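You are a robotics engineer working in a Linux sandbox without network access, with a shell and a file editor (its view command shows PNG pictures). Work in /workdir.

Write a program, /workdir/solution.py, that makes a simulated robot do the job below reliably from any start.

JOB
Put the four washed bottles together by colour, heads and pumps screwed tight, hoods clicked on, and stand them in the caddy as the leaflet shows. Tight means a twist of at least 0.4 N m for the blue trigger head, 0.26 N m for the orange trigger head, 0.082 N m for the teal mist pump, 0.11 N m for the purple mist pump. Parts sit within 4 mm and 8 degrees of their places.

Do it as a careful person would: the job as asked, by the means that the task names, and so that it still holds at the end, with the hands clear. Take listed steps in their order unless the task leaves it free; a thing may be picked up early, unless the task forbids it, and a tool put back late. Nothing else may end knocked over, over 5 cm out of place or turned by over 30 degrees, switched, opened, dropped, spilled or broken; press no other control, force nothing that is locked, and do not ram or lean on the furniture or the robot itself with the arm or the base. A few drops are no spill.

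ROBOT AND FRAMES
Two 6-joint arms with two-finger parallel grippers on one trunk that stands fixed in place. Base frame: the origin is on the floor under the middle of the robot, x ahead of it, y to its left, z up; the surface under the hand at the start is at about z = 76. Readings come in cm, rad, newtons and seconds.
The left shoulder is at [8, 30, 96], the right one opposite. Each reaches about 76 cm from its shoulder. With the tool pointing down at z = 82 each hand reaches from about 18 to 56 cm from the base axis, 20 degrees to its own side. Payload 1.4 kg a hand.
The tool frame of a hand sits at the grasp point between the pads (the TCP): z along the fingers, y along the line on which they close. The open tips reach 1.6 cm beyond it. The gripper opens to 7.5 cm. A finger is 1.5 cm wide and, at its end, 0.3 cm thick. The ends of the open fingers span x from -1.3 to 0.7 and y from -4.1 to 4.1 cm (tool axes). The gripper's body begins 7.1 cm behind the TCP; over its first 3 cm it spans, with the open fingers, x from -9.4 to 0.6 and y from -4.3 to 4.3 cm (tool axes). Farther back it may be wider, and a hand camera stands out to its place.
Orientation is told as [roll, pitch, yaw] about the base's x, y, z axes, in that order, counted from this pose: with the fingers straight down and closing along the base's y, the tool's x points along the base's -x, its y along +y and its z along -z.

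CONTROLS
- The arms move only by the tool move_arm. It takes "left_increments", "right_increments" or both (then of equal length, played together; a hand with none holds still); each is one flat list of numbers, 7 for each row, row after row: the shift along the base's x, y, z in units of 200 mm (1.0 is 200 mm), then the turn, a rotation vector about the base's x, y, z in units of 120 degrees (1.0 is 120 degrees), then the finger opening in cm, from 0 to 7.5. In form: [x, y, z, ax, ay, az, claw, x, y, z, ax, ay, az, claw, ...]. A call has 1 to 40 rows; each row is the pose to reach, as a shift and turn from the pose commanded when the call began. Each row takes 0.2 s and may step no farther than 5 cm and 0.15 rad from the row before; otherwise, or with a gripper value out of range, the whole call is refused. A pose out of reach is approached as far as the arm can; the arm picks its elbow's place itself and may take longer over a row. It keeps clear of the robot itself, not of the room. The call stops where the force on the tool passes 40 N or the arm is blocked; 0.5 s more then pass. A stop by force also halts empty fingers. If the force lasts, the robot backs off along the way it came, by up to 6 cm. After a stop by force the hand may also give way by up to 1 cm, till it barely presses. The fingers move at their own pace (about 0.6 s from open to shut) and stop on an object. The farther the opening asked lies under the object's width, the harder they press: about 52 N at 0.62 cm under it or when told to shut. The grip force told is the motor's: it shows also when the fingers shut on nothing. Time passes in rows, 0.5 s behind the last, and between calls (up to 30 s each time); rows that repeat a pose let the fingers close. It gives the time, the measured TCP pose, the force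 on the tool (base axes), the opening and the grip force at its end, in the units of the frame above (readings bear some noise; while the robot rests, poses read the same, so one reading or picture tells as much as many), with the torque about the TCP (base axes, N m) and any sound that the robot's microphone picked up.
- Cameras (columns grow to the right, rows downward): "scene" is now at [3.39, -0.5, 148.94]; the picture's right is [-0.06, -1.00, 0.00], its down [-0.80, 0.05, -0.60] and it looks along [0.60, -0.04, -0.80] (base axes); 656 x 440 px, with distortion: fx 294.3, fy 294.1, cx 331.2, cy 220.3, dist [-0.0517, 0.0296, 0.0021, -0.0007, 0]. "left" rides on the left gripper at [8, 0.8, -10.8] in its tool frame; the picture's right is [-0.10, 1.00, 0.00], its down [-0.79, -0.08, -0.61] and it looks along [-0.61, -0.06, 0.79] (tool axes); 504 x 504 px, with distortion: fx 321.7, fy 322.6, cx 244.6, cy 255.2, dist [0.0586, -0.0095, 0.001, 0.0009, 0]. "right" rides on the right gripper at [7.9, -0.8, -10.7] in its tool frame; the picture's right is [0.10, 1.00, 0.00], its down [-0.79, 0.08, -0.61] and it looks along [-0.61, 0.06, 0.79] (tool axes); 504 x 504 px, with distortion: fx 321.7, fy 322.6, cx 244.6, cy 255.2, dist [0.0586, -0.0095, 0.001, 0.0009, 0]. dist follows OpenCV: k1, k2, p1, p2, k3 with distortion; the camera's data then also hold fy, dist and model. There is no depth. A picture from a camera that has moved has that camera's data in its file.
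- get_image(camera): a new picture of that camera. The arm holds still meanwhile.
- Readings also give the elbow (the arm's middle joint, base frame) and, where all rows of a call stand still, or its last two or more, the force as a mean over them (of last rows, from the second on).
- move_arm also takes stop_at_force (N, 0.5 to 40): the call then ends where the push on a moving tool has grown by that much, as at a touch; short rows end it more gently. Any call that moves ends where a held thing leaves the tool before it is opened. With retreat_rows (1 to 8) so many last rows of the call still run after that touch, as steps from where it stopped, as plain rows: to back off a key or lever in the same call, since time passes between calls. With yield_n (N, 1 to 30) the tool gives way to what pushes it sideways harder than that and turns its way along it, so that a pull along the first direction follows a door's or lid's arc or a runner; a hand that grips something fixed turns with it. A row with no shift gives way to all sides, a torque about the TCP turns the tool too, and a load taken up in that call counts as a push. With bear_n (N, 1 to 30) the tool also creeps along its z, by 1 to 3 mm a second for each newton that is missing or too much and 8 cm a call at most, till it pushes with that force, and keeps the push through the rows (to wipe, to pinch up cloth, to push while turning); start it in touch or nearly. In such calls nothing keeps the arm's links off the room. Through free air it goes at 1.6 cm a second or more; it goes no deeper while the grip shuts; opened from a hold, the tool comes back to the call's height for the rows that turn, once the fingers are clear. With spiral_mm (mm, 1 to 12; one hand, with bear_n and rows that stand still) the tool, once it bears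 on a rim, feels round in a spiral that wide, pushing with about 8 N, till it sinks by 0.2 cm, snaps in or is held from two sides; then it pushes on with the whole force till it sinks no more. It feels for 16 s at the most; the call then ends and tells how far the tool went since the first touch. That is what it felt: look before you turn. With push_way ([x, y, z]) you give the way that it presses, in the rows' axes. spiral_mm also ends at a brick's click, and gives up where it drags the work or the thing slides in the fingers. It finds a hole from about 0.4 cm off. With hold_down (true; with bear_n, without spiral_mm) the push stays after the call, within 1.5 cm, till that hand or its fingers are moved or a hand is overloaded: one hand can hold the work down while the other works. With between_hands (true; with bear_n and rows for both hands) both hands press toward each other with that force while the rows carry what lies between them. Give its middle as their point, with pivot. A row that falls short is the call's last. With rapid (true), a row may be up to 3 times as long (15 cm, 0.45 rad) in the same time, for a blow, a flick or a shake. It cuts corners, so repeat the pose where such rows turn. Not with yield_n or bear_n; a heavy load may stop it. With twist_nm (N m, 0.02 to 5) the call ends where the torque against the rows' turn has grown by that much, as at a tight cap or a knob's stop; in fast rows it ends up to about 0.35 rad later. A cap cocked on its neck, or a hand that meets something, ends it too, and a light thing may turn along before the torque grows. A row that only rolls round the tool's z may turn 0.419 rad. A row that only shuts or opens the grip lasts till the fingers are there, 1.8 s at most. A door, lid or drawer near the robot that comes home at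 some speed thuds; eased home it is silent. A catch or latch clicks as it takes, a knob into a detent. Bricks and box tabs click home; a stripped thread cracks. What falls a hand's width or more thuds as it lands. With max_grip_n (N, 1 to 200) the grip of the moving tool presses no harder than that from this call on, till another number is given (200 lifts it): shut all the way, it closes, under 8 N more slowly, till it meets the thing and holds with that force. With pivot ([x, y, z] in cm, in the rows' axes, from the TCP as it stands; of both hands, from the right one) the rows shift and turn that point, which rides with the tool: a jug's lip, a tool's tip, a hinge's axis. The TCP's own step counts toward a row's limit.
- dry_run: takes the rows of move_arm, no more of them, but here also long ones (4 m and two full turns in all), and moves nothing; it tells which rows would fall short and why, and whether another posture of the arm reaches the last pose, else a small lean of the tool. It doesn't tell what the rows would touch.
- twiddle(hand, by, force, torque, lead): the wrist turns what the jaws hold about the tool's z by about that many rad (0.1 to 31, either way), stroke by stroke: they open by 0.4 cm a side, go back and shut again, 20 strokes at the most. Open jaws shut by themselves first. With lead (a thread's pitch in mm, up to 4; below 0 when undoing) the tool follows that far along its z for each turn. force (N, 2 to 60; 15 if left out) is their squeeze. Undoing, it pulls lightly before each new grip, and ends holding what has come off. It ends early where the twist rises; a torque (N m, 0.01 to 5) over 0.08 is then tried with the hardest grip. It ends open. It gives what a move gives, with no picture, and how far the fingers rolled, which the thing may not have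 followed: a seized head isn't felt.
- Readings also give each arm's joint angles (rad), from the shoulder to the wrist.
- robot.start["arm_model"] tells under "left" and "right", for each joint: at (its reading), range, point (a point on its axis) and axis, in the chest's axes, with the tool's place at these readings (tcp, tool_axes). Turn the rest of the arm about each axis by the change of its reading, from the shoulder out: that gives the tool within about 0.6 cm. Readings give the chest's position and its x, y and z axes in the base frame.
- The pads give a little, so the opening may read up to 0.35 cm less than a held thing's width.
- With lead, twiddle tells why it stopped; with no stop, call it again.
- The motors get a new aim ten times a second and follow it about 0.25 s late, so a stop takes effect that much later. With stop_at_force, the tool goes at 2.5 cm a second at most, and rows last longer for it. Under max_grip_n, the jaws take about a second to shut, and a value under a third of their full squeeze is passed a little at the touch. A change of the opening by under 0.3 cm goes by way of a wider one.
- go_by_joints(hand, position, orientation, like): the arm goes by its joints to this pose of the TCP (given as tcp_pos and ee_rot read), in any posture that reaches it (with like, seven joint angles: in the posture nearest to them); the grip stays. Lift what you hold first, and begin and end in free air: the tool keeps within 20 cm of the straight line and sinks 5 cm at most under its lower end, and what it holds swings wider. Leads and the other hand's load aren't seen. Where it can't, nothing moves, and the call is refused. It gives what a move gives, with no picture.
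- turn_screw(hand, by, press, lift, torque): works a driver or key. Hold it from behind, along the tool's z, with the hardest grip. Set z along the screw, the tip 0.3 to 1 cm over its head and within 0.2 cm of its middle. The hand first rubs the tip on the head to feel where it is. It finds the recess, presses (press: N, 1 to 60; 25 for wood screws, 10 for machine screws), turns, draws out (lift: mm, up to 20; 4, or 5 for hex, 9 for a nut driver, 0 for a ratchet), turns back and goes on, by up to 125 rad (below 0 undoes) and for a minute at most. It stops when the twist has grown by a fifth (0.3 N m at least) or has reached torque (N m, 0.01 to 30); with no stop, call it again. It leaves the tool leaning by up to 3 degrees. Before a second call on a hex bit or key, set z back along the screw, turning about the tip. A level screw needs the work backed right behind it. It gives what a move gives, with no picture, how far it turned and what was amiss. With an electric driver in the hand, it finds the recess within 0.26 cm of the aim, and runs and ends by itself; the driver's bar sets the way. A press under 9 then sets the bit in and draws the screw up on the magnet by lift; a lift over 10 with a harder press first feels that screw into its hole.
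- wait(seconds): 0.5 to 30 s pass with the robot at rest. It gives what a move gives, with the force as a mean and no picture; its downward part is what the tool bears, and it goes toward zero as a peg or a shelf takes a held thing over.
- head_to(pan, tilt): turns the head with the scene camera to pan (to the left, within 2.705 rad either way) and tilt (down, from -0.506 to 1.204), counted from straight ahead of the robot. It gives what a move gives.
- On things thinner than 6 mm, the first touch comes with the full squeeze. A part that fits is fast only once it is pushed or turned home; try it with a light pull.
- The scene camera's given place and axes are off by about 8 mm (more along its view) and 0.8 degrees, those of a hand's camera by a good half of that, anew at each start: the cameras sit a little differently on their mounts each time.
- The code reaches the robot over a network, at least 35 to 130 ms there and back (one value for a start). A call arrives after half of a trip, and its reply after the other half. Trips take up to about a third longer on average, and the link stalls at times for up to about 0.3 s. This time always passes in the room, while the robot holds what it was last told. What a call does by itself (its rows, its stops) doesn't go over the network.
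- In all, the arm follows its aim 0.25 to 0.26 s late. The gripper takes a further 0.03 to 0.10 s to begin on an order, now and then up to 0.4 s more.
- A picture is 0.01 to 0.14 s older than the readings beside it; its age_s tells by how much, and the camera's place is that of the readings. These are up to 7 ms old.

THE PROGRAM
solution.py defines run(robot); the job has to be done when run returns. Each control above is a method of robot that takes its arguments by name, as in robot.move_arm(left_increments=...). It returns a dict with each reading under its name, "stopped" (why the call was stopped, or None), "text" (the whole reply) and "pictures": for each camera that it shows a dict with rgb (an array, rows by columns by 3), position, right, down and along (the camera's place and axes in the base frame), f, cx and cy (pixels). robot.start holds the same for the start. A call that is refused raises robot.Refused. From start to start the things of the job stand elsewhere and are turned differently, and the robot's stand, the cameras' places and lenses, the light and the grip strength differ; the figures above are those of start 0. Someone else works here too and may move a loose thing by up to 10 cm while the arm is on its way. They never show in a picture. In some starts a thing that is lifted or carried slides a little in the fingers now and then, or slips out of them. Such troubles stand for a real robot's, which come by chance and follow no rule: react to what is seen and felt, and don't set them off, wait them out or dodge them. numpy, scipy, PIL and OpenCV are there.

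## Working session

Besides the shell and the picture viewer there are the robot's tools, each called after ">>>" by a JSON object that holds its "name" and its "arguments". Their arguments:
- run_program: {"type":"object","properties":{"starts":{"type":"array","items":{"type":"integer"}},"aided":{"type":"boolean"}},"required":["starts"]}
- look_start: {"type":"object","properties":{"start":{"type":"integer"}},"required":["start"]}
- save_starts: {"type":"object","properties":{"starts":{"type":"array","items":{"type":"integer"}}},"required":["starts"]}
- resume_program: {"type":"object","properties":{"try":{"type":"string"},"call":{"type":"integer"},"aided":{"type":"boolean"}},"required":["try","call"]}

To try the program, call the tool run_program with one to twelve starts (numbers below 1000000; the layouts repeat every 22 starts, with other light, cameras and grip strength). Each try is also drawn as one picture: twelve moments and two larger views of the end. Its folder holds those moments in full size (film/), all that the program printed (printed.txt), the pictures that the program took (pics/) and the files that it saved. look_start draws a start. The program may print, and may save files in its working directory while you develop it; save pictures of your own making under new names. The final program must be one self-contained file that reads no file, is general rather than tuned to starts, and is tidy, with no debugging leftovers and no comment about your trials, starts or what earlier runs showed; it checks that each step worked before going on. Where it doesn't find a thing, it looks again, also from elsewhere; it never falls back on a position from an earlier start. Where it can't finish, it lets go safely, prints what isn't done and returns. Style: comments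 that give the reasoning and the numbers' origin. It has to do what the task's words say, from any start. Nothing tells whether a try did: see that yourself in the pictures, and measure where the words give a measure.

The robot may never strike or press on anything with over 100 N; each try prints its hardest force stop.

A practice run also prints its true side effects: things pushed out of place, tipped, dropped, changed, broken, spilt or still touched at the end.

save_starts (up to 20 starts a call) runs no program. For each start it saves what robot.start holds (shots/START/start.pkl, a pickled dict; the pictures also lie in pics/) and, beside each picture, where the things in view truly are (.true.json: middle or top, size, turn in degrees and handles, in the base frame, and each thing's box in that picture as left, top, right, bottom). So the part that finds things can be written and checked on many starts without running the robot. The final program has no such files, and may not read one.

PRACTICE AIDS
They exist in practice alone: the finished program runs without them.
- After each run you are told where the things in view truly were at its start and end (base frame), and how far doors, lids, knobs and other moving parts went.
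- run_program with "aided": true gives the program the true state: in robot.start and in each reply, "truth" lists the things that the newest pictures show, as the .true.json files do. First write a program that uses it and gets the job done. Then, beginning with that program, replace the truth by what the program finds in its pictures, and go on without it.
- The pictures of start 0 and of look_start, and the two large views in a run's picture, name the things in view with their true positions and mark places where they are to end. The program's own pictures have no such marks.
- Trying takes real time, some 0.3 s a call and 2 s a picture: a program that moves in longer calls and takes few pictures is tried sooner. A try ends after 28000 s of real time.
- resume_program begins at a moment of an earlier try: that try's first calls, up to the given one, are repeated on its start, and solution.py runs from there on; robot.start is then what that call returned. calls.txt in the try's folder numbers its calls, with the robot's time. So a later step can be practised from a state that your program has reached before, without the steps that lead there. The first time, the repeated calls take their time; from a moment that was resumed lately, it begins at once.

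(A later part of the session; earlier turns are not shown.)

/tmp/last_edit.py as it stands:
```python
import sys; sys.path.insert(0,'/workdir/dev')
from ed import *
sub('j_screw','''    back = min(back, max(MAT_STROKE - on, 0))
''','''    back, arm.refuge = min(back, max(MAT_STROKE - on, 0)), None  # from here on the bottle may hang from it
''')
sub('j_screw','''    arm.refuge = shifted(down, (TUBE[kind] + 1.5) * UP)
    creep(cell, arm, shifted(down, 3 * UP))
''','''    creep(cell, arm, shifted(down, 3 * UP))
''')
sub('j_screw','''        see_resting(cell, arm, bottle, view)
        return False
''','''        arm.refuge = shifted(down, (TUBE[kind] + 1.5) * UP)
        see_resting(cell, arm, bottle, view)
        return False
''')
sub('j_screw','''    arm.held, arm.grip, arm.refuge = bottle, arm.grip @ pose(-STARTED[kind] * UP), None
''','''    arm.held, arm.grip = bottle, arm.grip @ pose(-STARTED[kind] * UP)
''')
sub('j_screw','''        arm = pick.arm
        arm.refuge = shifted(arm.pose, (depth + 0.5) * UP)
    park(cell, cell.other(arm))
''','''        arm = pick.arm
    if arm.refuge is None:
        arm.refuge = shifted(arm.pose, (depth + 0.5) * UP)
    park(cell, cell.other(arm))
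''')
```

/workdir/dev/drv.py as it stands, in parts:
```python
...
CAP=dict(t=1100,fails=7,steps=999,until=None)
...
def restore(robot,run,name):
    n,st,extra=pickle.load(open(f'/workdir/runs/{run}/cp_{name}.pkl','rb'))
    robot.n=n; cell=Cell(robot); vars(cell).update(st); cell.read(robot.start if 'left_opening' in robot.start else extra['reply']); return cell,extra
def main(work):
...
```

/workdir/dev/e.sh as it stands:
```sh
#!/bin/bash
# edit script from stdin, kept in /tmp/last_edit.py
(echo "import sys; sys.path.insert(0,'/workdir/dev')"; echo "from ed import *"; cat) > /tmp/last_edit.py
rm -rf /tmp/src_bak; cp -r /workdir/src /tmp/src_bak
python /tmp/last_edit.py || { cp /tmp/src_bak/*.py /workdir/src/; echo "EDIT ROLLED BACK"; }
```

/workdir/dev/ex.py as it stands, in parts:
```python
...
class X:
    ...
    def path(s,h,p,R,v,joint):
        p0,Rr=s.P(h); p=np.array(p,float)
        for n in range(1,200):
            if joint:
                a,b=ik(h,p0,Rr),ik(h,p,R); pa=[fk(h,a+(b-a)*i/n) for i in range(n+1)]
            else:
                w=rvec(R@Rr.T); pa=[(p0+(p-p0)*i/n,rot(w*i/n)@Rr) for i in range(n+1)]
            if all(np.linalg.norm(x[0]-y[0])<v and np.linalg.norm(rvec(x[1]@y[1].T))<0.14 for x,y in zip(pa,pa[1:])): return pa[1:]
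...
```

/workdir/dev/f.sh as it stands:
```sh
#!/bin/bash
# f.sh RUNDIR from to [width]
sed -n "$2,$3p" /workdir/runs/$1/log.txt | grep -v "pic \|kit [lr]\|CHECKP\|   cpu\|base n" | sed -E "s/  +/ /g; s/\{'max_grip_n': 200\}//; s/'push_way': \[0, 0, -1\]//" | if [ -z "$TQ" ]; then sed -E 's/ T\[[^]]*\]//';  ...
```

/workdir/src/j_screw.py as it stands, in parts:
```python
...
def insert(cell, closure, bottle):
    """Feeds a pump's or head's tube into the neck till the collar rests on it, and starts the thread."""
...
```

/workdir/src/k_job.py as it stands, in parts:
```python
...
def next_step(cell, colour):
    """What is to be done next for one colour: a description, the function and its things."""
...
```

```bash
cd /workdir; cat src/g_plan.py
```

```text
# ---------------------------------------------------------------------------------------------
# Room for an arm, and ways through it
# ---------------------------------------------------------------------------------------------

@lru_cache(None)
def probes(hand):
    """Points over a hand, the way each moves as the fingers open, and the margin each keeps.
    They lie closest at the fingertips; the margin grows with their spacing."""
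    groups = [(PALM.skin(1.5), 0), (CAMERA_BODY[hand].skin(1.2), 0)]
    for side, shape in FINGERS.items():
        groups += [(solid.skin(spacing), side) for solid, spacing in zip(shape.solids, (0.4, 0.8, 1.2))]
    points = np.vstack([p for p, _ in groups])
    sides = np.concatenate([np.full(len(p), side) for p, side in groups])
    return points, np.outer(sides, [0, 0.5, 0]), np.clip(-0.07 * (points[:, 2] + 1), 0, 0.7)


def hand_points(hand, T, opening):
    points, slide, margin = probes(hand)
    return carry(T, points + np.multiply.outer(opening, slide)), margin


def gaps(points, obstacles, reach, floor=True):
    flat = points.reshape(-1, 3)
    found = np.minimum(flat[:, 2] - ground(flat, 0.2), reach) if floor else np.full(len(flat), float(reach))
    low, high = flat.min(0) - reach, flat.max(0) + reach
    for shape, T in obstacles:
        corners = carry(T, shape.corners)
        if (corners.max(0) > low).all() and (corners.min(0) < high).all():
            found = np.minimum(found, shape.gap(T, flat, reach))
    return found.reshape(points.shape[:-1])


def limb_clearance(arm, q, opening, obstacles):
    """Balls stand for the wrist, the motor beside it and the forearm."""
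    joints = arm.body(q)[0]
    wrist, bend, elbow, way = joints[:, 3], joints[:, 2], joints[:, 1], arm.motor_way(joints)
    balls = [wrist + k * way for k in (0, 4, 6.5)] + [(wrist + bend) / 2 + 4 * way]
    balls += [bend + k * (elbow - bend) for k in (0, 0.2, 0.4, 0.6)]
    return np.minimum(gaps(np.stack(balls, 1), obstacles, 6.3).min(-1) - 4.3, off_trunk(arm, q, opening))


def clearance(arm, q, opening, obstacles, load=None):
    """The least distance, up to 2 cm, of the arm from obstacles and bench in each of the postures q.
    load is a held shape with its pose in the tool frame."""
    T = arm.tool(q)
    points, margin = hand_points(arm.hand, T, opening)
    least = np.minimum((gaps(points, obstacles, 2.7) - margin).min(-1), limb_clearance(arm, q, opening, obstacles))
    if load:
        least = np.minimum(least, gaps(carry(T @ load[1], load[0].skin(0.7)), obstacles, 2).min(-1))
    return least


def extremes(T, opening):
    """The outermost corners of fingers and camera: enough for quick tests of many tool poses."""
    corners = np.array([[-0.6, 0.2, 1.4], [0.7, 0.2, 1.4], [-9.2, 2.4, -5.4], [0.9, 2.4, -5.4]])
    corners = corners + np.multiply.outer(opening, [[0, 0.5, 0]])
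    corners[..., 2:, 1] = np.maximum(corners[..., 2:, 1], 4.4)  # the palm
    camera = [[x, y, z] for x, z in ((10.1, -11.2), (8.7, -9.3), (7.9, -12.9)) for y in (-2, 2)]
    camera = np.broadcast_to(camera, corners.shape[:-2] + (6, 3))
    return carry(T, np.concatenate([corners, corners * [1, -1, 1], camera], -2))


def above_bench(T, opening):
    points = extremes(T, opening)
    return (points[..., 2] - ground(points)).min(-1)


def off_trunk(arm, q, opening):
    """The robot keeps off itself by its own readings, so this test does without the calibration."""
    return gaps(extremes(forward(arm.hand, q), opening), [(TRUNK, HOME)], 2, False).min(-1)


def densely(waypoints):
    """A path through postures in steps of about a centimetre at the hand."""
    return np.vstack([np.linspace(a, b, int(norm((b - a) * [45, 45, 35, 25, 18, 10])) + 2)
                      for a, b in zip(waypoints, waypoints[1:])])


def find_path(arm, start, goal, opening, obstacles, load, margin, ceiling):
    """A way between two postures that keeps a margin from obstacles: straight if it can be, else
    lifted by as little as will do, else by way of a random posture. Near its ends it may be as tight
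    as they are; away from them the hand stays more than ceiling above the bench."""
    def clear(waypoints):
        path = densely(waypoints)
        count, T = np.arange(len(path)), arm.tool(path)
        height, aside = above_bench(T, opening), norm(T[:, None, :2, 3] - T[[0, -1], :2, 3], axis=2)
        if (height < np.minimum(ceiling, (height[[0, -1]] + 1.2 * aside).min(1) - 2)).any():
            return None
        need = np.minimum(margin, np.minimum(ends[0] + 0.06 * margin * count, ends[1] + 0.06 * margin * count[::-1]) - 0.15)
        for part in (count[3:-1:6], count[1:-1]):
            if len(part) and (clearance(arm, path[part], opening, obstacles, load) < need[part]).any():
                return None
        return path

    def raised(q, height):
        for back in np.linspace(0, 1, 6):  # the higher it goes, the less far the arm reaches
            T = arm.tool(q)
            inward = unit((arm.body(q)[0][0] - T[:3, 3]) * [1, 1, 0])
            lifted = arm.posture(shifted(T, height * (UP + back * inward)))
            if leeway(lifted) > 0.05:
                return lifted
        return q + [0, -0.02 * height, 0, 0, 0, 0]

    def choices():
        yield [start, goal]
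        for height in (3, 6, 10, 15, 20):
            first, last, middle = (raised(q, height) for q in (start, goal, (start + goal) / 2))
            yield from ([start, middle, goal], [start, first, goal], [start, last, goal],
                        [start, first, last, goal], [start, first, raised((first + last) / 2, 5), last, goal])
        for k in range(150):
            first, last = raised(start, RNG.uniform(0, 14)), raised(goal, RNG.uniform(0, 14))
            middle = first + RNG.uniform(0.2, 0.8) * (last - first) + RNG.normal(0, 0.15 + k / 400, 6)
            if leeway(middle) > 0.05:
                yield [start, first, middle, last, goal] if k % 3 else [start, middle, goal]

    ends = clearance(arm, np.array([start, goal]), opening, obstacles, load).clip(0)
    return next((path for path in map(clear, choices()) if path is not None), None)


TALLEST = 16.5  # a finished bottle or a head in the rack stands no higher above the bench


def surroundings(cell, arm):
    return FIXTURES + cell.loose(arm.held) + cell.other(arm).shapes()


def peril(points):
    """The cost, in cm, of holding a thing at points. Should it slip, it bounces the farther the
    higher it falls from, and beyond the bench's front edge it is lost."""
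    height = points[..., 2] - BENCH_TOP
    return np.maximum(BENCH_X[0] + 8 + 0.6 * height - points[..., 0], 0) + 0.2 * height


def berth(cell, arm):
    """The posture in which an arm waits. With a load, that is low over the bench beside the mat."""
    if arm.parked or not arm.held:
        return arm.q if arm.parked else PARKED
    # The same samples each time, so that plans and the later move agree.
    x, y, z, around, tilt, roll = np.random.default_rng(0).uniform([-9, 47, 79, 0, 0, 0], [3, 54, 98, 6.3, 1.2, 6.3], (6000, 6)).T
    T = pose(np.c_[x, SIDE[arm.hand] * y, z]) @ spin(2, around) @ spin(1, tilt) @ spin(2, roll) @ TOOL_DOWN
    q, load = arm.posture(T), carry(T @ arm.grip, arm.held.shape.corners[::3])
    order = np.argsort(peril(load.mean(1)) + norm(q - arm.q, axis=1))
    order = order[((leeway(q) > 0.15) & (load[..., 2].min(1) > BENCH_TOP + 3))[order]][:100]
    return next((q[i] for i in order if clearance(arm, q[i, None], arm.opening, cell.scenery(), arm.load)[0] > 1.7), PARKED)


def standing_by(cell, arm, *without):
    """What stands round an arm once the other one is parked."""
    return cell.scenery(*without) + cell.other(arm).shapes(berth(cell, cell.other(arm)))


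def travel(cell, arm, goal):
    """While something is lost it may stand anywhere, so the hand then goes over the top if it can."""
    if arm.refuge is not None and norm((arm.refuge - arm.pose)[:3, 3]) > 1.5:
        retreat(cell, arm)
    around = arm.opening, surroundings(cell, arm), arm.load
    for margin, ceiling in [(1.2, TALLEST)] * cell.wary + [(1.2, 0), (0.4, 0)]:
        path = find_path(arm, arm.q, goal, *around, margin, ceiling)
        if path is not None:
            break
    else:
        if clearance(arm, arm.q[None], *around)[0] < 0:  # the next try starts from a little farther out
            cell.line(arm, shifted(backed(arm.pose, 1.5), UP), partly=True, stop_at_force=10)
        raise Blocked(f'no clear way for the {arm.hand} arm')
    arm.refuge = None
    stopped = cell.follow(arm, path, 0.4 if margin < 1 else 0.7 if arm.held else 1)
    if stopped:
        raise Blocked(f'the {arm.hand} arm stopped on its way: {stopped}')


def retreat(cell, arm):
    """Takes a hand back from among things, letting go of whatever it has not properly taken."""
    if arm.pick and not arm.held and not arm.snagged:
        cell.jaws(arm, max(arm.pick.opening, arm.opening))
        arm.pick = None
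    refuge, arm.refuge = arm.refuge, None
    if refuge is not None:
        cell.line(arm, refuge, partly=True, stop_at_force=25)


def park(cell, *arms):
    for arm in arms:
        if not arm.parked:
            travel(cell, arm, berth(cell, arm))
            arm.parked = True


# ---------------------------------------------------------------------------------------------
# Choosing a grasp that works both where a thing is and where it is to go
# ---------------------------------------------------------------------------------------------

BACK = 4.5  # the straight part of an approach or retreat


class Grasps:
    """Random grasps round the axis of a shape at pose T: tool (the tool's pose in the shape's
    frame), the width between the pads, the opening to come in with, and a merit. They keep off
    the bench there and at some pose of the goal. A grasp's lean is the angle between the fingers
    and the way down the axis."""

    def __init__(self, shape, T, count, goal=None, handles=None):
        usable = [h for h in shape.handles if (handles is None or h[0] in handles) and (goal is None or goal.allows(h[0]))]
        chosen = RNG.integers(len(usable), size=count)
        what, low, high, self.width = (np.array(column)[chosen] for column in zip(*usable))
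        frame = np.where((what == 'nozzle')[:, None, None], NOZZLE, HOME)
        self.opening = np.minimum(self.width + RNG.choice([0.6, 0.9, 1.4, 2.2], count), FULL_OPEN)
        z, way, up = RNG.uniform(low, high), RNG.choice([-1, 1], count), (T[2, :3] @ frame[:, :3, :3]).T
        # On a lying handle the fingers close about level and come from above.
        turn, lean = np.where(abs(up[2]) < 0.7, [
            np.arctan2(up[1], up[0]) + RNG.normal(size=count) * RNG.choice([0.06, 0.4], count),
            np.arccos(up[2].clip(-1, 1)) + RNG.uniform(-1.4, 1.4, count)
        ], [RNG.uniform(0, 2 * np.pi, count),
            RNG.uniform(0, 2, count) * (RNG.random(count) > 0.04) + (np.pi - 2) * (up[2] < 0)])
        turn += (what == 'tube') * RNG.normal(0, 0.6, count)  # a tube stands off the mat
        turn = np.where(np.isin(what, ('shroud', 'nozzle')), np.round(turn / np.pi) * np.pi, turn)  # flat sides
        lean = lean * (goal is None or not goal.from_above)
        contact = np.c_[RNG.uniform(-0.7, 0.1, count) * abs(np.sin(lean)), np.zeros(count), RNG.uniform(-1.2, 0.9, count)]
        self.tool = (frame @ pose(np.outer(z, UP)) @ spin(2, turn) @ spin(1, lean) @ spin(2, np.pi * (way < 0))
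                     @ TOOL_DOWN @ pose(-contact))
        # Few grasps on a low thing clear the bench by chance, so the pads slide up till they do.
        for rest in [T] + ([goal.poses[RNG.integers(len(goal.poses), size=count)]] if goal else []):
            placed = rest @ self.tool
            short = np.clip(RNG.uniform(0.22, 0.45, count) - above_bench(placed, self.opening), 0, 3)
            self.tool = self.tool @ pose(short[:, None] * placed[:, 2, :3] * [1, 0, 1])
        # A round handle touches a pad along a line. The longer that is, the less the thing can
        # swivel; the deeper inside the pad, the less a small error matters.
        on_handle = inv(frame) @ self.tool
        line = np.float32(on_handle[:, 2, 3:] + np.linspace(-2.4, 2.4, 25))
        x, ahead = (line * np.float32(row[:, 2:3]) + np.float32(row[:, 3:]) for row in inv(on_handle).swapaxes(0, 1)[[0, 2]])
        depth = reduce(np.minimum, (1.4 - ahead, 0.7 - x, 0.77 * (x + 0.6) + 0.64 * (1.4 - ahead), x + 1.9, ahead + 2.6))
        depth[(line < low[:, None]) | (line > high[:, None])] = 0
        length, depth = 0.2 * (depth > 0.1).sum(1), depth.max(1)
        self.merit = (0.6 * np.minimum(length, 2.2) + 2.5 * np.minimum(depth, 0.7)
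                      - (what == 'neck') - (what == 'tube') * (1.5 - 0.2 * z) - 0.5 * (what == 'nozzle'))
        self.what, self.twists = what, (lean == 0) & np.isin(what, ('collar', 'hood') if shape.round else 'shroud')
        self.keep((length > 0.7) & (depth > 0.35))
        # The camera must neither touch the thing nor be blinded by it.
        off_camera = shape.gap(HOME, at(self.tool, MOUNT['left'][:3, 3] * [1, 0, 1]), 5)
        self.merit -= 5 - off_camera
        self.keep(off_camera > 3.2)

    def keep(self, which):
        for name, column in vars(self).items():
            setattr(self, name, column[which])

    def fits(self, hand, shape, i):
        """How far the open fingers stay from the rest of the thing on their way in; below zero
        if they would hit it, or shut on anything but the handle."""
        def least(T, opening):
            points, margin = hand_points(hand, T, opening)
            return (gaps(points, [(shape, HOME)], 1.5, False) - margin / 2).min(-1)
        found = np.min([least(backed(self.tool[i], back), self.opening[i]) for back in (0, 1.2, 2.8)], 0)
        shut = np.minimum(*(least(backed(self.tool[i], back), self.width[i] + 0.2) for back in (0, -0.25)))
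        return np.where(shut < -0.03, -1, found)


def backed(T, by):
    return T @ pose([0, 0, -by])


def lift_needed(cell, thing, T):
    """How far a thing at pose T has to rise to come free, or None if something is over it."""
    if thing.kinds[0] in TUBE and T[2, 2] > 0.9 and T[2, 3] > 83:
        return TUBE[thing.kinds[0]] + 0.9  # it hangs by its tube in a rack or a neck
    if thing.kinds[0] == 'body' and in_caddy(T):
        return 5.0
    skin = carry(T, thing.shape.skin(0.4))
    rising = gaps(skin + np.arange(0, 13, 0.4)[:, None, None] * UP, cell.scenery(thing), 1, False)
    # It may brush along what it touches now, and a light touch on the way only nudges it.
    if (rising >= np.minimum(rising[0] - 0.1, 0)).all():
        return 3.0


def reachable(arm, T, opening, lift):
    """Leeway of the arm at tool poses T, backed off from them and lifted; -1 if the hand would
    meet the bench or the robot's own plate."""
    found = np.where(above_bench(T, opening) > 0.2, 9.0, -1)
    for other in (lambda A: A, lambda A: backed(A, BACK), lambda A: shifted(A, lift * UP)):
        i = np.flatnonzero(found > 0.03)
        poses = other(T[i])
        x, _, z = np.moveaxis(extremes(inv(arm.base) @ poses, opening[i]), -1, 0)
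        off_plate = ((x > PLATE[0] + 0.3) | (z > PLATE[1] + 0.3)).all(-1)
        found[i] = np.where(off_plate, np.minimum(found[i], leeway(arm.posture(poses))), -1)
    return found


def room(arm, T, opening, width, lift, obstacles):
    """Clearance of the open hand coming in to T, and of the shut one as it lifts."""
    found = np.full(len(T), 2.0)
    stages = [(backed(T, back), opening) for back in (0, 1.5, 3, BACK)]
    stages += [(shifted(T, by * UP), width) for by in np.linspace(0, lift, int(lift / 1.6) + 2)[1:]]
    for poses, jaws in stages:
        i = np.flatnonzero(found > 0.1)
        if len(i):
            found[i] = np.minimum(found[i], clearance(arm, arm.posture(poses[i]), jaws[i], obstacles))
    return found


def comfort(arm, T, leeways, gap):
    """The merit of tool poses. Across the body the readings err most, and a camera that looks
    upward sees no furniture to put that right."""
    across = -SIDE[arm.hand] * (inv(arm.base) @ T)[..., 1, 3]
    return (5 * np.minimum(leeways, 0.3) + 4 * np.minimum(gap, 0.4) + 0.7 * np.minimum(gap, 1)
            - 0.07 * np.maximum(across, 0) - 1.5 * ramp((T @ arm.mount)[..., 2, 2], -0.55, 0.1))


class Pick:
    """One way to take a thing, and perhaps to put it somewhere."""

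    def __init__(self, arm, grasps, i, lift, merit):
        self.arm, self.lift, self.merit, self.goal = arm, lift, merit, None
        for name in ('tool', 'width', 'opening', 'what', 'twists'):
            setattr(self, name, getattr(grasps, name)[i])


def batches(order, size=120, most=2400):
    return [order[k:k + size] for k in range(0, min(len(order), most), size)]


def find_picks(arm, shape, T, lift, obstacles, grasps, wanted=60):
    """The best grasps that can take a shape from pose T."""
    if not len(grasps.tool):
        return []
    tools, picks = T @ grasps.tool, []
    leeways = reachable(arm, tools, grasps.opening, lift)
    hopes = grasps.merit + comfort(arm, tools, leeways, above_bench(tools, grasps.opening))
    order = np.argsort(-hopes - RNG.uniform(0, 1, len(tools)))
    for i in batches(order[leeways[order] > 0.06]):
        i = i[clearance(arm, arm.posture(tools[i]), grasps.opening[i], obstacles) > 0.1]
        if len(i):
            gap = grasps.fits(arm.hand, shape, i)
            i, gap = i[gap > 0.15], gap[gap > 0.15]
        if len(i):
            gap = np.minimum(gap, room(arm, tools[i], grasps.opening[i], grasps.width[i], lift, obstacles))
            merits = grasps.merit[i] + comfort(arm, tools[i], leeways[i], gap)
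            picks += [Pick(arm, grasps, k, lift, merit) for k, merit in zip(i[gap > 0.15], merits[gap > 0.15])]
        if len(picks) >= wanted:
            break
    return sorted(picks, key=lambda p: -p.merit)


class Goal:
    """Poses at any of which a thing may be set down from drop cm above, with a merit for each. The
    work there may need the fingers straight from above, or gain by a grasp that can twist. For a
    mere stopover any handle will do."""

    def __init__(self, poses, drop, merits=0.0, from_above=False, twisting=0.0, stopover=False):
        self.poses, self.drop = poses.reshape(-1, 4, 4), drop
        self.merits = np.zeros(len(self.poses)) + merits
        self.from_above, self.twisting, self.stopover = from_above, twisting, stopover

    def allows(self, handle):
        return self.stopover or handle not in MAKESHIFT


def turned(T, count=24):
    """The poses T, each turned about its own z in even steps."""
    return (T.reshape(-1, 1, 4, 4) @ spin(2, np.arange(count) * 2 * np.pi / count)).reshape(-1, 4, 4)


def find_places(picks, goal, obstacles, least=1.0):
    """For each of one arm's picks, the best pose of the goal that it can set the thing at, and that
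    one's merit. least scales the margins that are asked for."""
    arm = picks[0].arm
    tools, openings, widths = (np.array([getattr(p, name) for p in picks]) for name in ('tool', 'opening', 'width'))
    T = (goal.poses[None] @ tools[:, None]).reshape(-1, 4, 4)
    grasp, place = np.divmod(np.arange(len(T)), len(goal.poses))
    leeways = reachable(arm, T, openings[grasp], goal.drop)
    order = np.argsort(-(comfort(arm, T, leeways, 0) + goal.merits[place] + RNG.uniform(0, 1, len(T))))
    best, merits = np.zeros(len(tools), int), np.full(len(tools), -np.inf)
    for k, i in enumerate(batches(order[leeways[order] > 0.11 * least])):
        if k > 5 and merits.max() > -np.inf:
            break
        for j, gap in zip(i, room(arm, T[i], openings[grasp[i]], widths[grasp[i]], goal.drop, obstacles)):
            merit = comfort(arm, T[j], leeways[j], gap) + goal.merits[place[j]]
            if gap > 0.2 * least and merit > merits[grasp[j]]:
                best[grasp[j]], merits[grasp[j]] = place[j], merit
    return goal.poses[best], merits


def serving(arm, grasps, poses, lift):
    """For each of some poses of a thing and each grasp, the arm's leeway there."""
    T = (poses[:, None] @ grasps.tool).reshape(-1, 4, 4)
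    return reachable(arm, T, np.tile(grasps.opening, len(poses)), lift).reshape(len(poses), -1)


def keep_serving(arm, grasps, goal, obstacles):
    """Grasps that reach none of a sample of the goal's poses are not worth a closer look."""
    grasps.keep(np.arange(min(len(grasps.tool), 90000 // min(len(goal.poses), 24))))
    if len(grasps.tool):
        some = goal.poses[RNG.permutation(len(goal.poses))[:90000 // len(grasps.tool)]]
        there = serving(arm, grasps, some, goal.drop).max(0)
        grasps.merit += 3 * np.minimum(there, 0.3) + goal.twisting * grasps.twists
        grasps.keep(there > 0.1)
    if len(goal.poses) == 1 and len(grasps.tool):
        grasps.keep(clearance(arm, arm.posture(goal.poses[0] @ grasps.tool), grasps.opening, obstacles) > 0.15)


def find_transfer(cell, thing, lift, goal):
    """The best Pick, with its goal pose, that takes a thing to the goal in one grasp, or None."""
    found = []
    for arm in cell.free_arms() if len(goal.poses) else ():
        obstacles = standing_by(cell, arm, thing)
        grasps = Grasps(thing.shape, thing.pose, 30000, goal)
        grasps.keep(reachable(arm, thing.pose @ grasps.tool, grasps.opening, lift) > 0.06)
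        keep_serving(arm, grasps, goal, obstacles)
        picks = find_picks(arm, thing.shape, thing.pose, lift, obstacles, grasps)
        for pick, place, merit in zip(picks, *find_places(picks, goal, obstacles)) if picks else ():
            pick.goal, pick.merit = place, pick.merit + merit
            found += [pick] * bool(merit > -np.inf)
    return max(found, key=lambda p: p.merit, default=None)


def find_route(cell, thing, goal):
    """The first Pick on a thing's way to the goal, and whether it leads right there. Failing
    that it leads to a place from which one more grasp does, or two more."""
    lift = lift_needed(cell, thing, thing.pose)
    for regrasps in range(3 if lift else 0):
        goal = stopovers(cell, thing, goal) if regrasps else goal
        pick = find_transfer(cell, thing, lift, goal)
        if pick:
            return pick, not regrasps
    return None, False


def find_place(cell, arm, goal):
    """The best pose of the goal for what an arm holds, or None."""
    arm.pick.tool = inv(arm.grip)
    if len(goal.poses) and goal.allows(arm.pick.what) and (not goal.from_above or angle(-arm.grip[:3, 2], UP) < 0.25):
        place, merit = find_places([arm.pick], goal, standing_by(cell, arm, arm.held), least=0.4)
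        return place[0] if merit[0] > -np.inf else None


def on_mat(cell, thing, count, attitudes):
    """Random poses on the mat, each with one of some attitudes (tilt and roll in degrees), and
    how far each stays from everything else. For a held thing, only those that its arm reaches."""
    arm = cell.holder(thing)
    tries = count * (12 if arm else 1)
    tilt, roll = np.transpose(np.array(attitudes)[RNG.integers(len(attitudes), size=tries)]) * DEG
    places = RNG.uniform(*zip(MAT_X, MAT_Y, (-np.pi, np.pi)), (tries, 3))
    T = laid(thing.shape, np.c_[places, tilt, roll, np.zeros(tries)])
    if arm:
        T = T[np.argsort(reachable(arm, T @ inv(arm.grip), np.full(tries, arm.pick.opening), 3) < 0.05, kind='stable')[:count]]
    # What lies may roll a little, so it stays farther from the mat's edge.
    border = np.where(T[:, 2, 2] < 0.99, 2.5 if thing.round else 1, 0.5)
    T = T[ground(carry(T, thing.shape.corners[::3]), -border[:, None]).min(1) == MAT_TOP]
    points = carry(T, thing.shape.skin(1.5))
    gap = np.minimum(gaps(points, cell.scenery(thing), 5, False), gaps(points, [(TRUNK, cell.base)], 5, False))
    # Under a rack there is room, but no way in from above.
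    gap = np.minimum(gap, gaps(points * [1, 1, 0] + 84.2 * UP, [(PUMP_RACK, HOME), (HEAD_RACK, pose(-2.2 * UP))], 5, False)).min(1)
    return T[gap > 1.5], gap[gap > 1.5]


def attitudes(cell, thing):
    """How a thing rests by itself on the mat, as tilt and roll. A round one lies on any side: it
    keeps its present roll, or takes one at which the fingers that hold it are level."""
    arm = cell.holder(thing)
    if not thing.round:
        rolls = [-90, 90]
    elif arm:
        rolls = np.arctan2(*arm.grip[1, :2]) / DEG + np.array([0, 180])
    else:
        rolls = [np.arctan2(thing.pose[2, 1], -thing.pose[2, 0]) / DEG]
    return [(102 if thing.kinds == ('head',) else 90, roll) for roll in rolls] + [(0, 0)] * (thing.kinds[0] not in TUBE)


def stopovers(cell, thing, goal=None):
    """Places to set a thing down from which a new grasp takes it on to the goal, the better the
    more easily. Standing is better than lying, since it cannot roll."""
    T, gap = on_mat(cell, thing, 1500, attitudes(cell, thing))
    T, gap = T[:250], gap[:250]
    merits = 0.4 * gap + 3 * np.maximum(T[:, 2, 2], 0) - 0.02 * norm(T[:, :3, 3] - thing.middle, axis=1)
    onward = np.full(len(T), float(goal is None))
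    for arm in cell.arms.values() if goal and len(goal.poses) else ():
        for lying in np.unique(T[:, 2, :3].round(3), axis=0):
            alike = np.flatnonzero(norm(T[:, 2, :3] - lying, axis=1) < 0.01)
            grasps = Grasps(thing.shape, T[alike[0]], 6000, goal)
            grasps.keep(above_bench(T[alike[0]] @ grasps.tool, grasps.opening) > 0.2)
            keep_serving(arm, grasps, goal, cell.scenery(thing))
            grasps.keep(np.argsort(-grasps.merit - RNG.uniform(0, 2, len(grasps.tool)))[:400])
            if len(grasps.tool):
                grasps.keep((grasps.fits(arm.hand, thing.shape, slice(None)) > 0.2) & ~np.isin(grasps.what, MAKESHIFT))
            if len(grasps.tool):
                ease = serving(arm, grasps, T[alike], 3)
                onward[alike] = np.maximum(onward[alike], (ease > 0.1).any(1) + np.minimum((ease > 0.2).mean(1), 0.3) * 4)
    return Goal(T[onward > 0], 3, (merits + 3 * onward)[onward > 0], stopover=True)


TOP_GRASP = {'pump': LOOSE['pump'] + 0.7, 'head': LOOSE['head'] + 4.4}  # the TCP above a bottle's bottom
MAT_STROKE = 3.4  # most of the wrist's roll


def unrolled(arm, T, grip):
    """Poses of a thing held with that grip, turned about its axis till the wrist's roll is in mid-range."""
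    for _ in range(2):
        T = T @ spin(2, -SIDE[arm.hand] * arm.posture(T @ inv(grip))[..., 5])
    return T


def stations(cell, bottle):
    """Places all along the mat to stand a bottle at for work from straight above, by either hand
    through a whole stroke, with their merits, and whether the first is where it stands already."""
    T, gap = on_mat(cell, bottle, 1200, [(0, 0)])
    obstacles = cell.scenery(bottle)
    stays = bottle.standing and abs(bottle.pose[2, 3] - ground(bottle.middle)) < 0.3 and not cell.holder(bottle)
    if stays:
        T, gap = np.r_[[bottle.pose], T], np.r_[gaps(carry(bottle.pose, bottle.shape.skin(1.5)), obstacles, 5, False).min(), gap]
    grip = inv(pose(TOP_GRASP[CLOSURE[bottle.colour]] * UP) @ TOOL_DOWN)
    merits = np.full(len(T), -np.inf)
    for arm in cell.arms.values():
        tools = unrolled(arm, T, grip)[:, None] @ spin(2, np.linspace(-1, 1, 5) * MAT_STROKE / 2) @ inv(grip)
        ease = np.minimum(leeway(arm.posture(tools)), leeway(arm.posture(backed(tools, BACK + 1.5)))).min(1)
        i = np.flatnonzero(ease > 0.1)[:120]
        if len(i):
            free = clearance(arm, arm.posture(tools[i].reshape(-1, 4, 4)), 4.5, obstacles).reshape(len(i), -1).min(1)
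            # Farther from the bench's edge, a bottle that is knocked over stays on it.
            merit = (10 * np.minimum(ease[i], 0.25) + free + 0.3 * gap[i] - 0.01 * abs(T[i, 1, 3] + 3)
                     - 0.1 * np.maximum(BENCH_X[0] + 13 - T[i, 0, 3], 0))
            merits[i] = np.maximum(merits[i], np.where(free > 0.8, merit, -np.inf))
    least = max(merits.max() - 1.5, 0)
    stays = stays and merits[0] > (0 if bottle.stationed else least - 0.6)
    if stays:
        merits[0] = max(merits[0], least - 0.6) + 2.5  # what moving it would cost
    order = np.argsort(-merits)[:np.sum(merits > least)]
    best = order[np.sort(np.unique(T[order, 1, 3] // 5, return_index=True)[1])]
    if not len(best):
        raise Failed(f'no place to work on the {bottle}')
    return T[best], merits[best], stays
```

```bash
cd /workdir; dev/e.sh <<'E'
sub('j_screw','CROSSED = 3.5','CROSSED = 3.0')
E
cat > dev/res.py <<'E'
# resume helper
from drv import *
def resumed(run,name,then=None):
    def go(robot):
        cell,extra=restore(robot,run,name)
        for t in cell.things:
            for k in ('stationed','clicked','inspected','pushes','crossed','turned','searches'): vars(t).setdefault(k,False)
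        for a in cell.arms.values():
            for k,v in (('snagged',False),('parked',False),('pick',None),('refuge',None)): vars(a).setdefault(k,v)
        (then or lib.work)(cell)
        print([s[0] for s in (next_step(cell,c) for c in CLOSURE) if s])
    return main(go)
E
cat > solution.py <<'E'
import sys
sys.path.insert(0,'/workdir/dev')
from res import *
CAP.update(t=900,fails=5)
run=resumed('029_start58','s18')
E
dev/f.sh 029_start58 1300 1368 200
```

```text
 STEP screw the orange head on
 PICK orange head right shroud m6.2 op+2.2 z4.0 | tilt2 az55 p[-13.4 -31.3 91.6] lw0.41
 #759 t1436.8 l n34 p[29.37, 55.04, 107.61] F[0.1, -1.4, -2.0] o4.65/0.1 
 #760 t1437.9 l n2 p[25.65, 54.95, 107.76] F[-1.7, -2.4, -3.1] o4.65/0.0 
 #761 t1443.8 r n26 p[34.61, -36.15, 98.53] F[0.4, -0.5, -0.9] o4.0/0.0 
 #762 t1445.0 r n3 p[35.66, -36.5, 100.39] F[3.1, -1.3, 2.1] o4.0/0.0 
 #763 t1445.8 r n1 p[35.65, -36.49, 100.38] F[1.8, -0.5, 0.7] o4.0/0.1  
 fit179 orange head n193 sup0.89 d[0.03 0.01 0.07] r[-0.8 -0. -0.1] -> [-13.34 -31.23 87.71] ax[-0.02 -0.01 1. ] TRUE err[0.11 0.05 0.16] tilt0
 #765 t1447.3 r n3 p[36.24, -36.22, 96.28] F[3.8, -1.0, 1.4] o4.0/0.0 
 fit180 orange head n232 sup0.90 d[-0.05 -0.06 0.08] r[-0.4 0.5 0. ] -> [-13.41 -31.31 87.79] ax[-0.01 -0.01 1. ] TRUE err[ 0.02 -0.04 0.23] tilt0
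 #767 t1448.5 r n2 p[35.97, -36.33, 94.94] F[3.6, 0.0, 1.3] o4.0/0.1 
 #768 t1449.6 r n2 p[36.29, -36.14, 93.91] F[2.9, -0.5, 1.5] o4.0/0.0 
 #769 t1450.6 r n2 p[36.23, -36.2, 93.94] F[0.3, 0.1, 0.2] o4.0/0.0 
 #770 t1451.6 r n2 p[36.14, -36.23, 93.92] F[2.3, -0.8, 0.5] o4.0/0.0 
 #771 t1452.6 r n2 p[36.09, -36.18, 93.97] F[3.0, 0.0, 1.1] o4.0/0.1 
 #772 t1454.2 r n3 p[36.16, -36.28, 91.8] F[-0.8, 0.1, 0.9] o4.0/0.0 {'stop_at_force': 20} 
 #773 t1455.2 r n2 p[36.18, -36.23, 91.57] F[-0.9, 0.0, -0.1] o4.0/0.2 
 #774 t1456.2 r n1 p[36.17, -36.23, 91.57] F[0.2, 0.3, 0.2] o1.81/54.9  
 fit181 orange head n182 sup0.94 d[ 0.03 0.01 -0.1 ] r[-1.6 1.8 -0.1] -> [-13.39 -31.36 87.73] ax[0.02 0.02 1. ] TRUE err[-0.11 -0.14 0.14] tilt0
 #776 t1458.0 r n5 p[36.49, -36.37, 91.51] F[0.2, -0.6, 0.6] o1.81/55.0 
 #777 t1459.4 r n4 p[36.49, -36.38, 91.47] F[-0.8, -0.4, 5.1] o1.81/55.0 {'bear_n': 5, } 
 #778 t1465.0 r n25 p[35.54, -35.5, 91.34] F[-0.4, -0.4, 11.3] o1.81/55.7 {'bear_n': 10, } 
 #779 t1466.7 r n5 p[35.73, -35.49, 91.24] F[0.0, -0.4, 14.0] o1.81/54.9 {'bear_n': 10, } 
 #780 t1468.5 r n4 p[36.11, -35.63, 93.78] F[-0.7, -0.5, -1.1] o1.81/54.7 {'stop_at_force': 20} 
 fit182 orange head n179 sup0.91 d[-0.01 -0.01 -0. ] r[-0.5 -0.1 -0.1] -> [-13.46 -31.18 90.1 ] ax[0. 0.05 1. ] TRUE err[0.08 0.1 0.16] tilt4
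 hanging, standing [np.float64(0.9682539682539684), np.float64(0.46947082767978326)]
 STEP tighten the orange head
 #782 t1470.1 l n1 p[25.68, 54.83, 107.67] F[1.0, 0.9, 1.1] o7.45/0.1  
 #783 t1477.7 r n35 p[29.93, -20.18, 97.99] F[3.3, 0.0, 1.2] o1.81/55.0 
 #784 t1480.5 r n11 p[29.68, -15.92, 99.27] F[1.5, 0.6, -0.6] o1.81/55.3 
 fit183 orange bottle n239 sup0.92 d[ 0.05 0.17 -0.03] r[ 0.9 -0.6 0.1] -> [-18.06 -4.67 86.27] ax[-0.13 -0.4 0.91] TRUE err[ 0.06 -0.02 0.2 ] tilt25
 #786 t1486.9 l n24 p[32.32, -5.63, 92.87] F[-4.7, 2.1, -0.4] o7.45/0.1 
 fit184 orange bottle n322 sup0.98 d[-0.1 -0.07 -0.1 ] r[-0.7 0.4 -0.5] -> [-18.21 -4.65 86.17] ax[-0.12 -0.39 0.91] TRUE err[-0.14 -0.15 0.02] tilt25
 #788 t1488.7 l n4 p[31.4, -7.92, 91.25] F[-1.8, 2.6, 0.2] o7.45/0.1 
 #789 t1489.7 l n2 p[31.46, -9.1, 90.79] F[-2.0, 2.4, 0.3] o7.45/0.2 
 #790 t1490.8 l n2 p[31.44, -9.04, 90.63] F[0.7, -0.5, 1.8] o7.45/0.0 
 #791 t1492.4 l n3 p[30.74, -11.18, 89.63] F[-3.0, 3.7, 0.7] o7.45/0.0 {'stop_at_force': 20} 
 #792 t1493.4 l n2 p[31.08, -11.07, 89.66] F[-0.2, 0.4, 1.3] o7.45/0.1 
 #793 t1494.4 l n2 p[30.91, -10.96, 89.39] F[-1.7, 1.6, 1.5] o7.45/0.1 
 #794 t1495.4 l n2 p[30.91, -11.04, 89.4] F[-3.2, 1.7, 0.4] o7.45/0.0 
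 #795 t1497.2 l n1 p[30.95, -11.06, 89.42] F[-0.4, -0.5, 0.0] o4.9/32.5 {'max_grip_n': np.float64(34.90691489361702)} 
 #796 t1501.2 r n30 p[29.44, -15.62, 99.31] F[1.8, 0.5, -0.1] o1.81/55.0 {'twist_nm': 0.22} ['stopped in row 12 (right hand): the torque grew by the amount asked; the commanded pose is now the measure
 twist -0.05 done 0.85
 #797 t1502.2 r n2 p[29.42, -15.64, 99.29] F[-4.5, 1.7, -3.5] o1.81/55.0 
 twist 0.42 done 0.89
 #798 t1503.2 r n2 p[29.41, -15.63, 99.27] F[-2.1, 3.0, -2.9] o1.81/55.1 
 twist 0.72 done 0.93
 #799 t1504.2 r n2 p[29.36, -15.56, 99.28] F[-1.9, 3.5, -0.3] o1.81/55.3 
 twist 0.82 done 0.97
 #800 t1505.2 l n1 p[30.74, -11.01, 89.41] F[-0.3, -0.4, 0.7] o7.5/0.0  
 #801 t1508.4 l n7 p[32.53, -5.64, 92.7] F[1.7, -1.4, -1.5] o7.5/0.0 {'stop_at_force': 25} 
 #802 t1514.0 l n24 p[25.81, 54.79, 108.15] F[-0.6, -1.3, -1.6] o7.5/0.0 
 STEP stand the orange bottle in the caddy
```

>>> {"name": "resume_program", "arguments": {"try": "runs/029_start58", "call": 781, "aided": true}}

```text
start 58: the program ran to its end; ended at 1643 s after 83 calls; force stops 0; side effects: none; picture: runs/031_start58/film.png
truly, at the start (base frame, cm): blue sprayer body middle [48.1, 15.4, 82.4], turned -173.0 degrees; teal mister body middle [33.3, -10.5, 81.0], turned -25.0 degrees; purple mister body middle [68.2, 21.7, 77.6], turned 89.0 degrees; orange sprayer body middle [46.7, 31.4, 82.4], turned 103.0 degrees; blue trigger head middle [53.7, -24.4, 82.9], turned -163.0 degrees; orange trigger head middle [51.3, -41.1, 78.5], turned -162.0 degrees; teal mist pump middle [45.4, -25.0, 82.6], turned -89.0 degrees; purple mist pump middle [45.5, -32.0, 82.6], turned -90.0 degrees; teal spray hood middle [34.6, -25.4, 77.8], turned 153.0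 degrees; purple spray hood middle [41.0, -39.6, 77.8], turned 174.0 degrees; left bench drawer middle [49.8, 18.0, 63.3], slid to 0.0 (shut 0.0, open 31.0); right bench drawer middle [49.8, -44.0, 63.3], slid to 0.0 (shut 0.0, open 31.0); sponge middle [70.0, 48.0, 77.6]; bottle caddy middle [49.5, -5.0, 78.4], turned -90.0 degrees; brown work mat middle [47.5, -5.0, 81.3], turned -90.0 degrees; blue gym shorts middle [50.7, 67.9, 79.5], its own corners (two of the hem, then the upper outer ends) [[51.9, 72.2, 76.1], [40.2, 71.5, 76.1], [39.0, 60.6, 76.5], [53.6, 58.1, 76.2]], the middle of its top edge [43.3, 65.3, 76.2], 18% lying open
truly, at the end (base frame, cm): blue sprayer body middle [49.5, 5.3, 83.2], turned 132.0 degrees; teal mister body middle [49.5, -2.2, 81.8], turned 51.0 degrees; purple mister body middle [49.6, -7.9, 81.8], turned 68.0 degrees; orange sprayer body middle [49.6, -15.1, 83.2], turned -87.0 degrees; blue trigger head middle [49.5, 5.9, 85.8], turned -90.0 degrees; orange trigger head middle [49.6, -14.5, 85.8], turned -90.0 degrees; teal mist pump middle [49.5, -2.2, 83.3], turned 75.0 degrees; purple mist pump middle [49.6, -7.9, 83.3], turned 138.0 degrees; teal spray hood middle [49.5, -2.2, 87.7], turned -58.0 degrees; purple spray hood middle [49.6, -7.9, 87.7], turned -133.0 degrees; blue gym shorts middle [50.7, 67.9, 79.5], its own corners (two of the hem, then the upper outer ends) [[51.9, 72.2, 76.1], [40.2, 71.5, 76.1], [39.0, 60.6, 76.5], [53.6, 58.1, 76.2]], the middle of its top edge [43.3, 65.3, 76.2], 18% lying open
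truly, parts that move: left bench drawer slides from 0 (shut) to 310 (open) mm: 0 at the start, 0 to 0 on the way, 0 at the end; right bench drawer slides from 0 (shut) to 310 (open) mm: 0 at the start, 0 to 0 on the way, 0 at the end
[]
```

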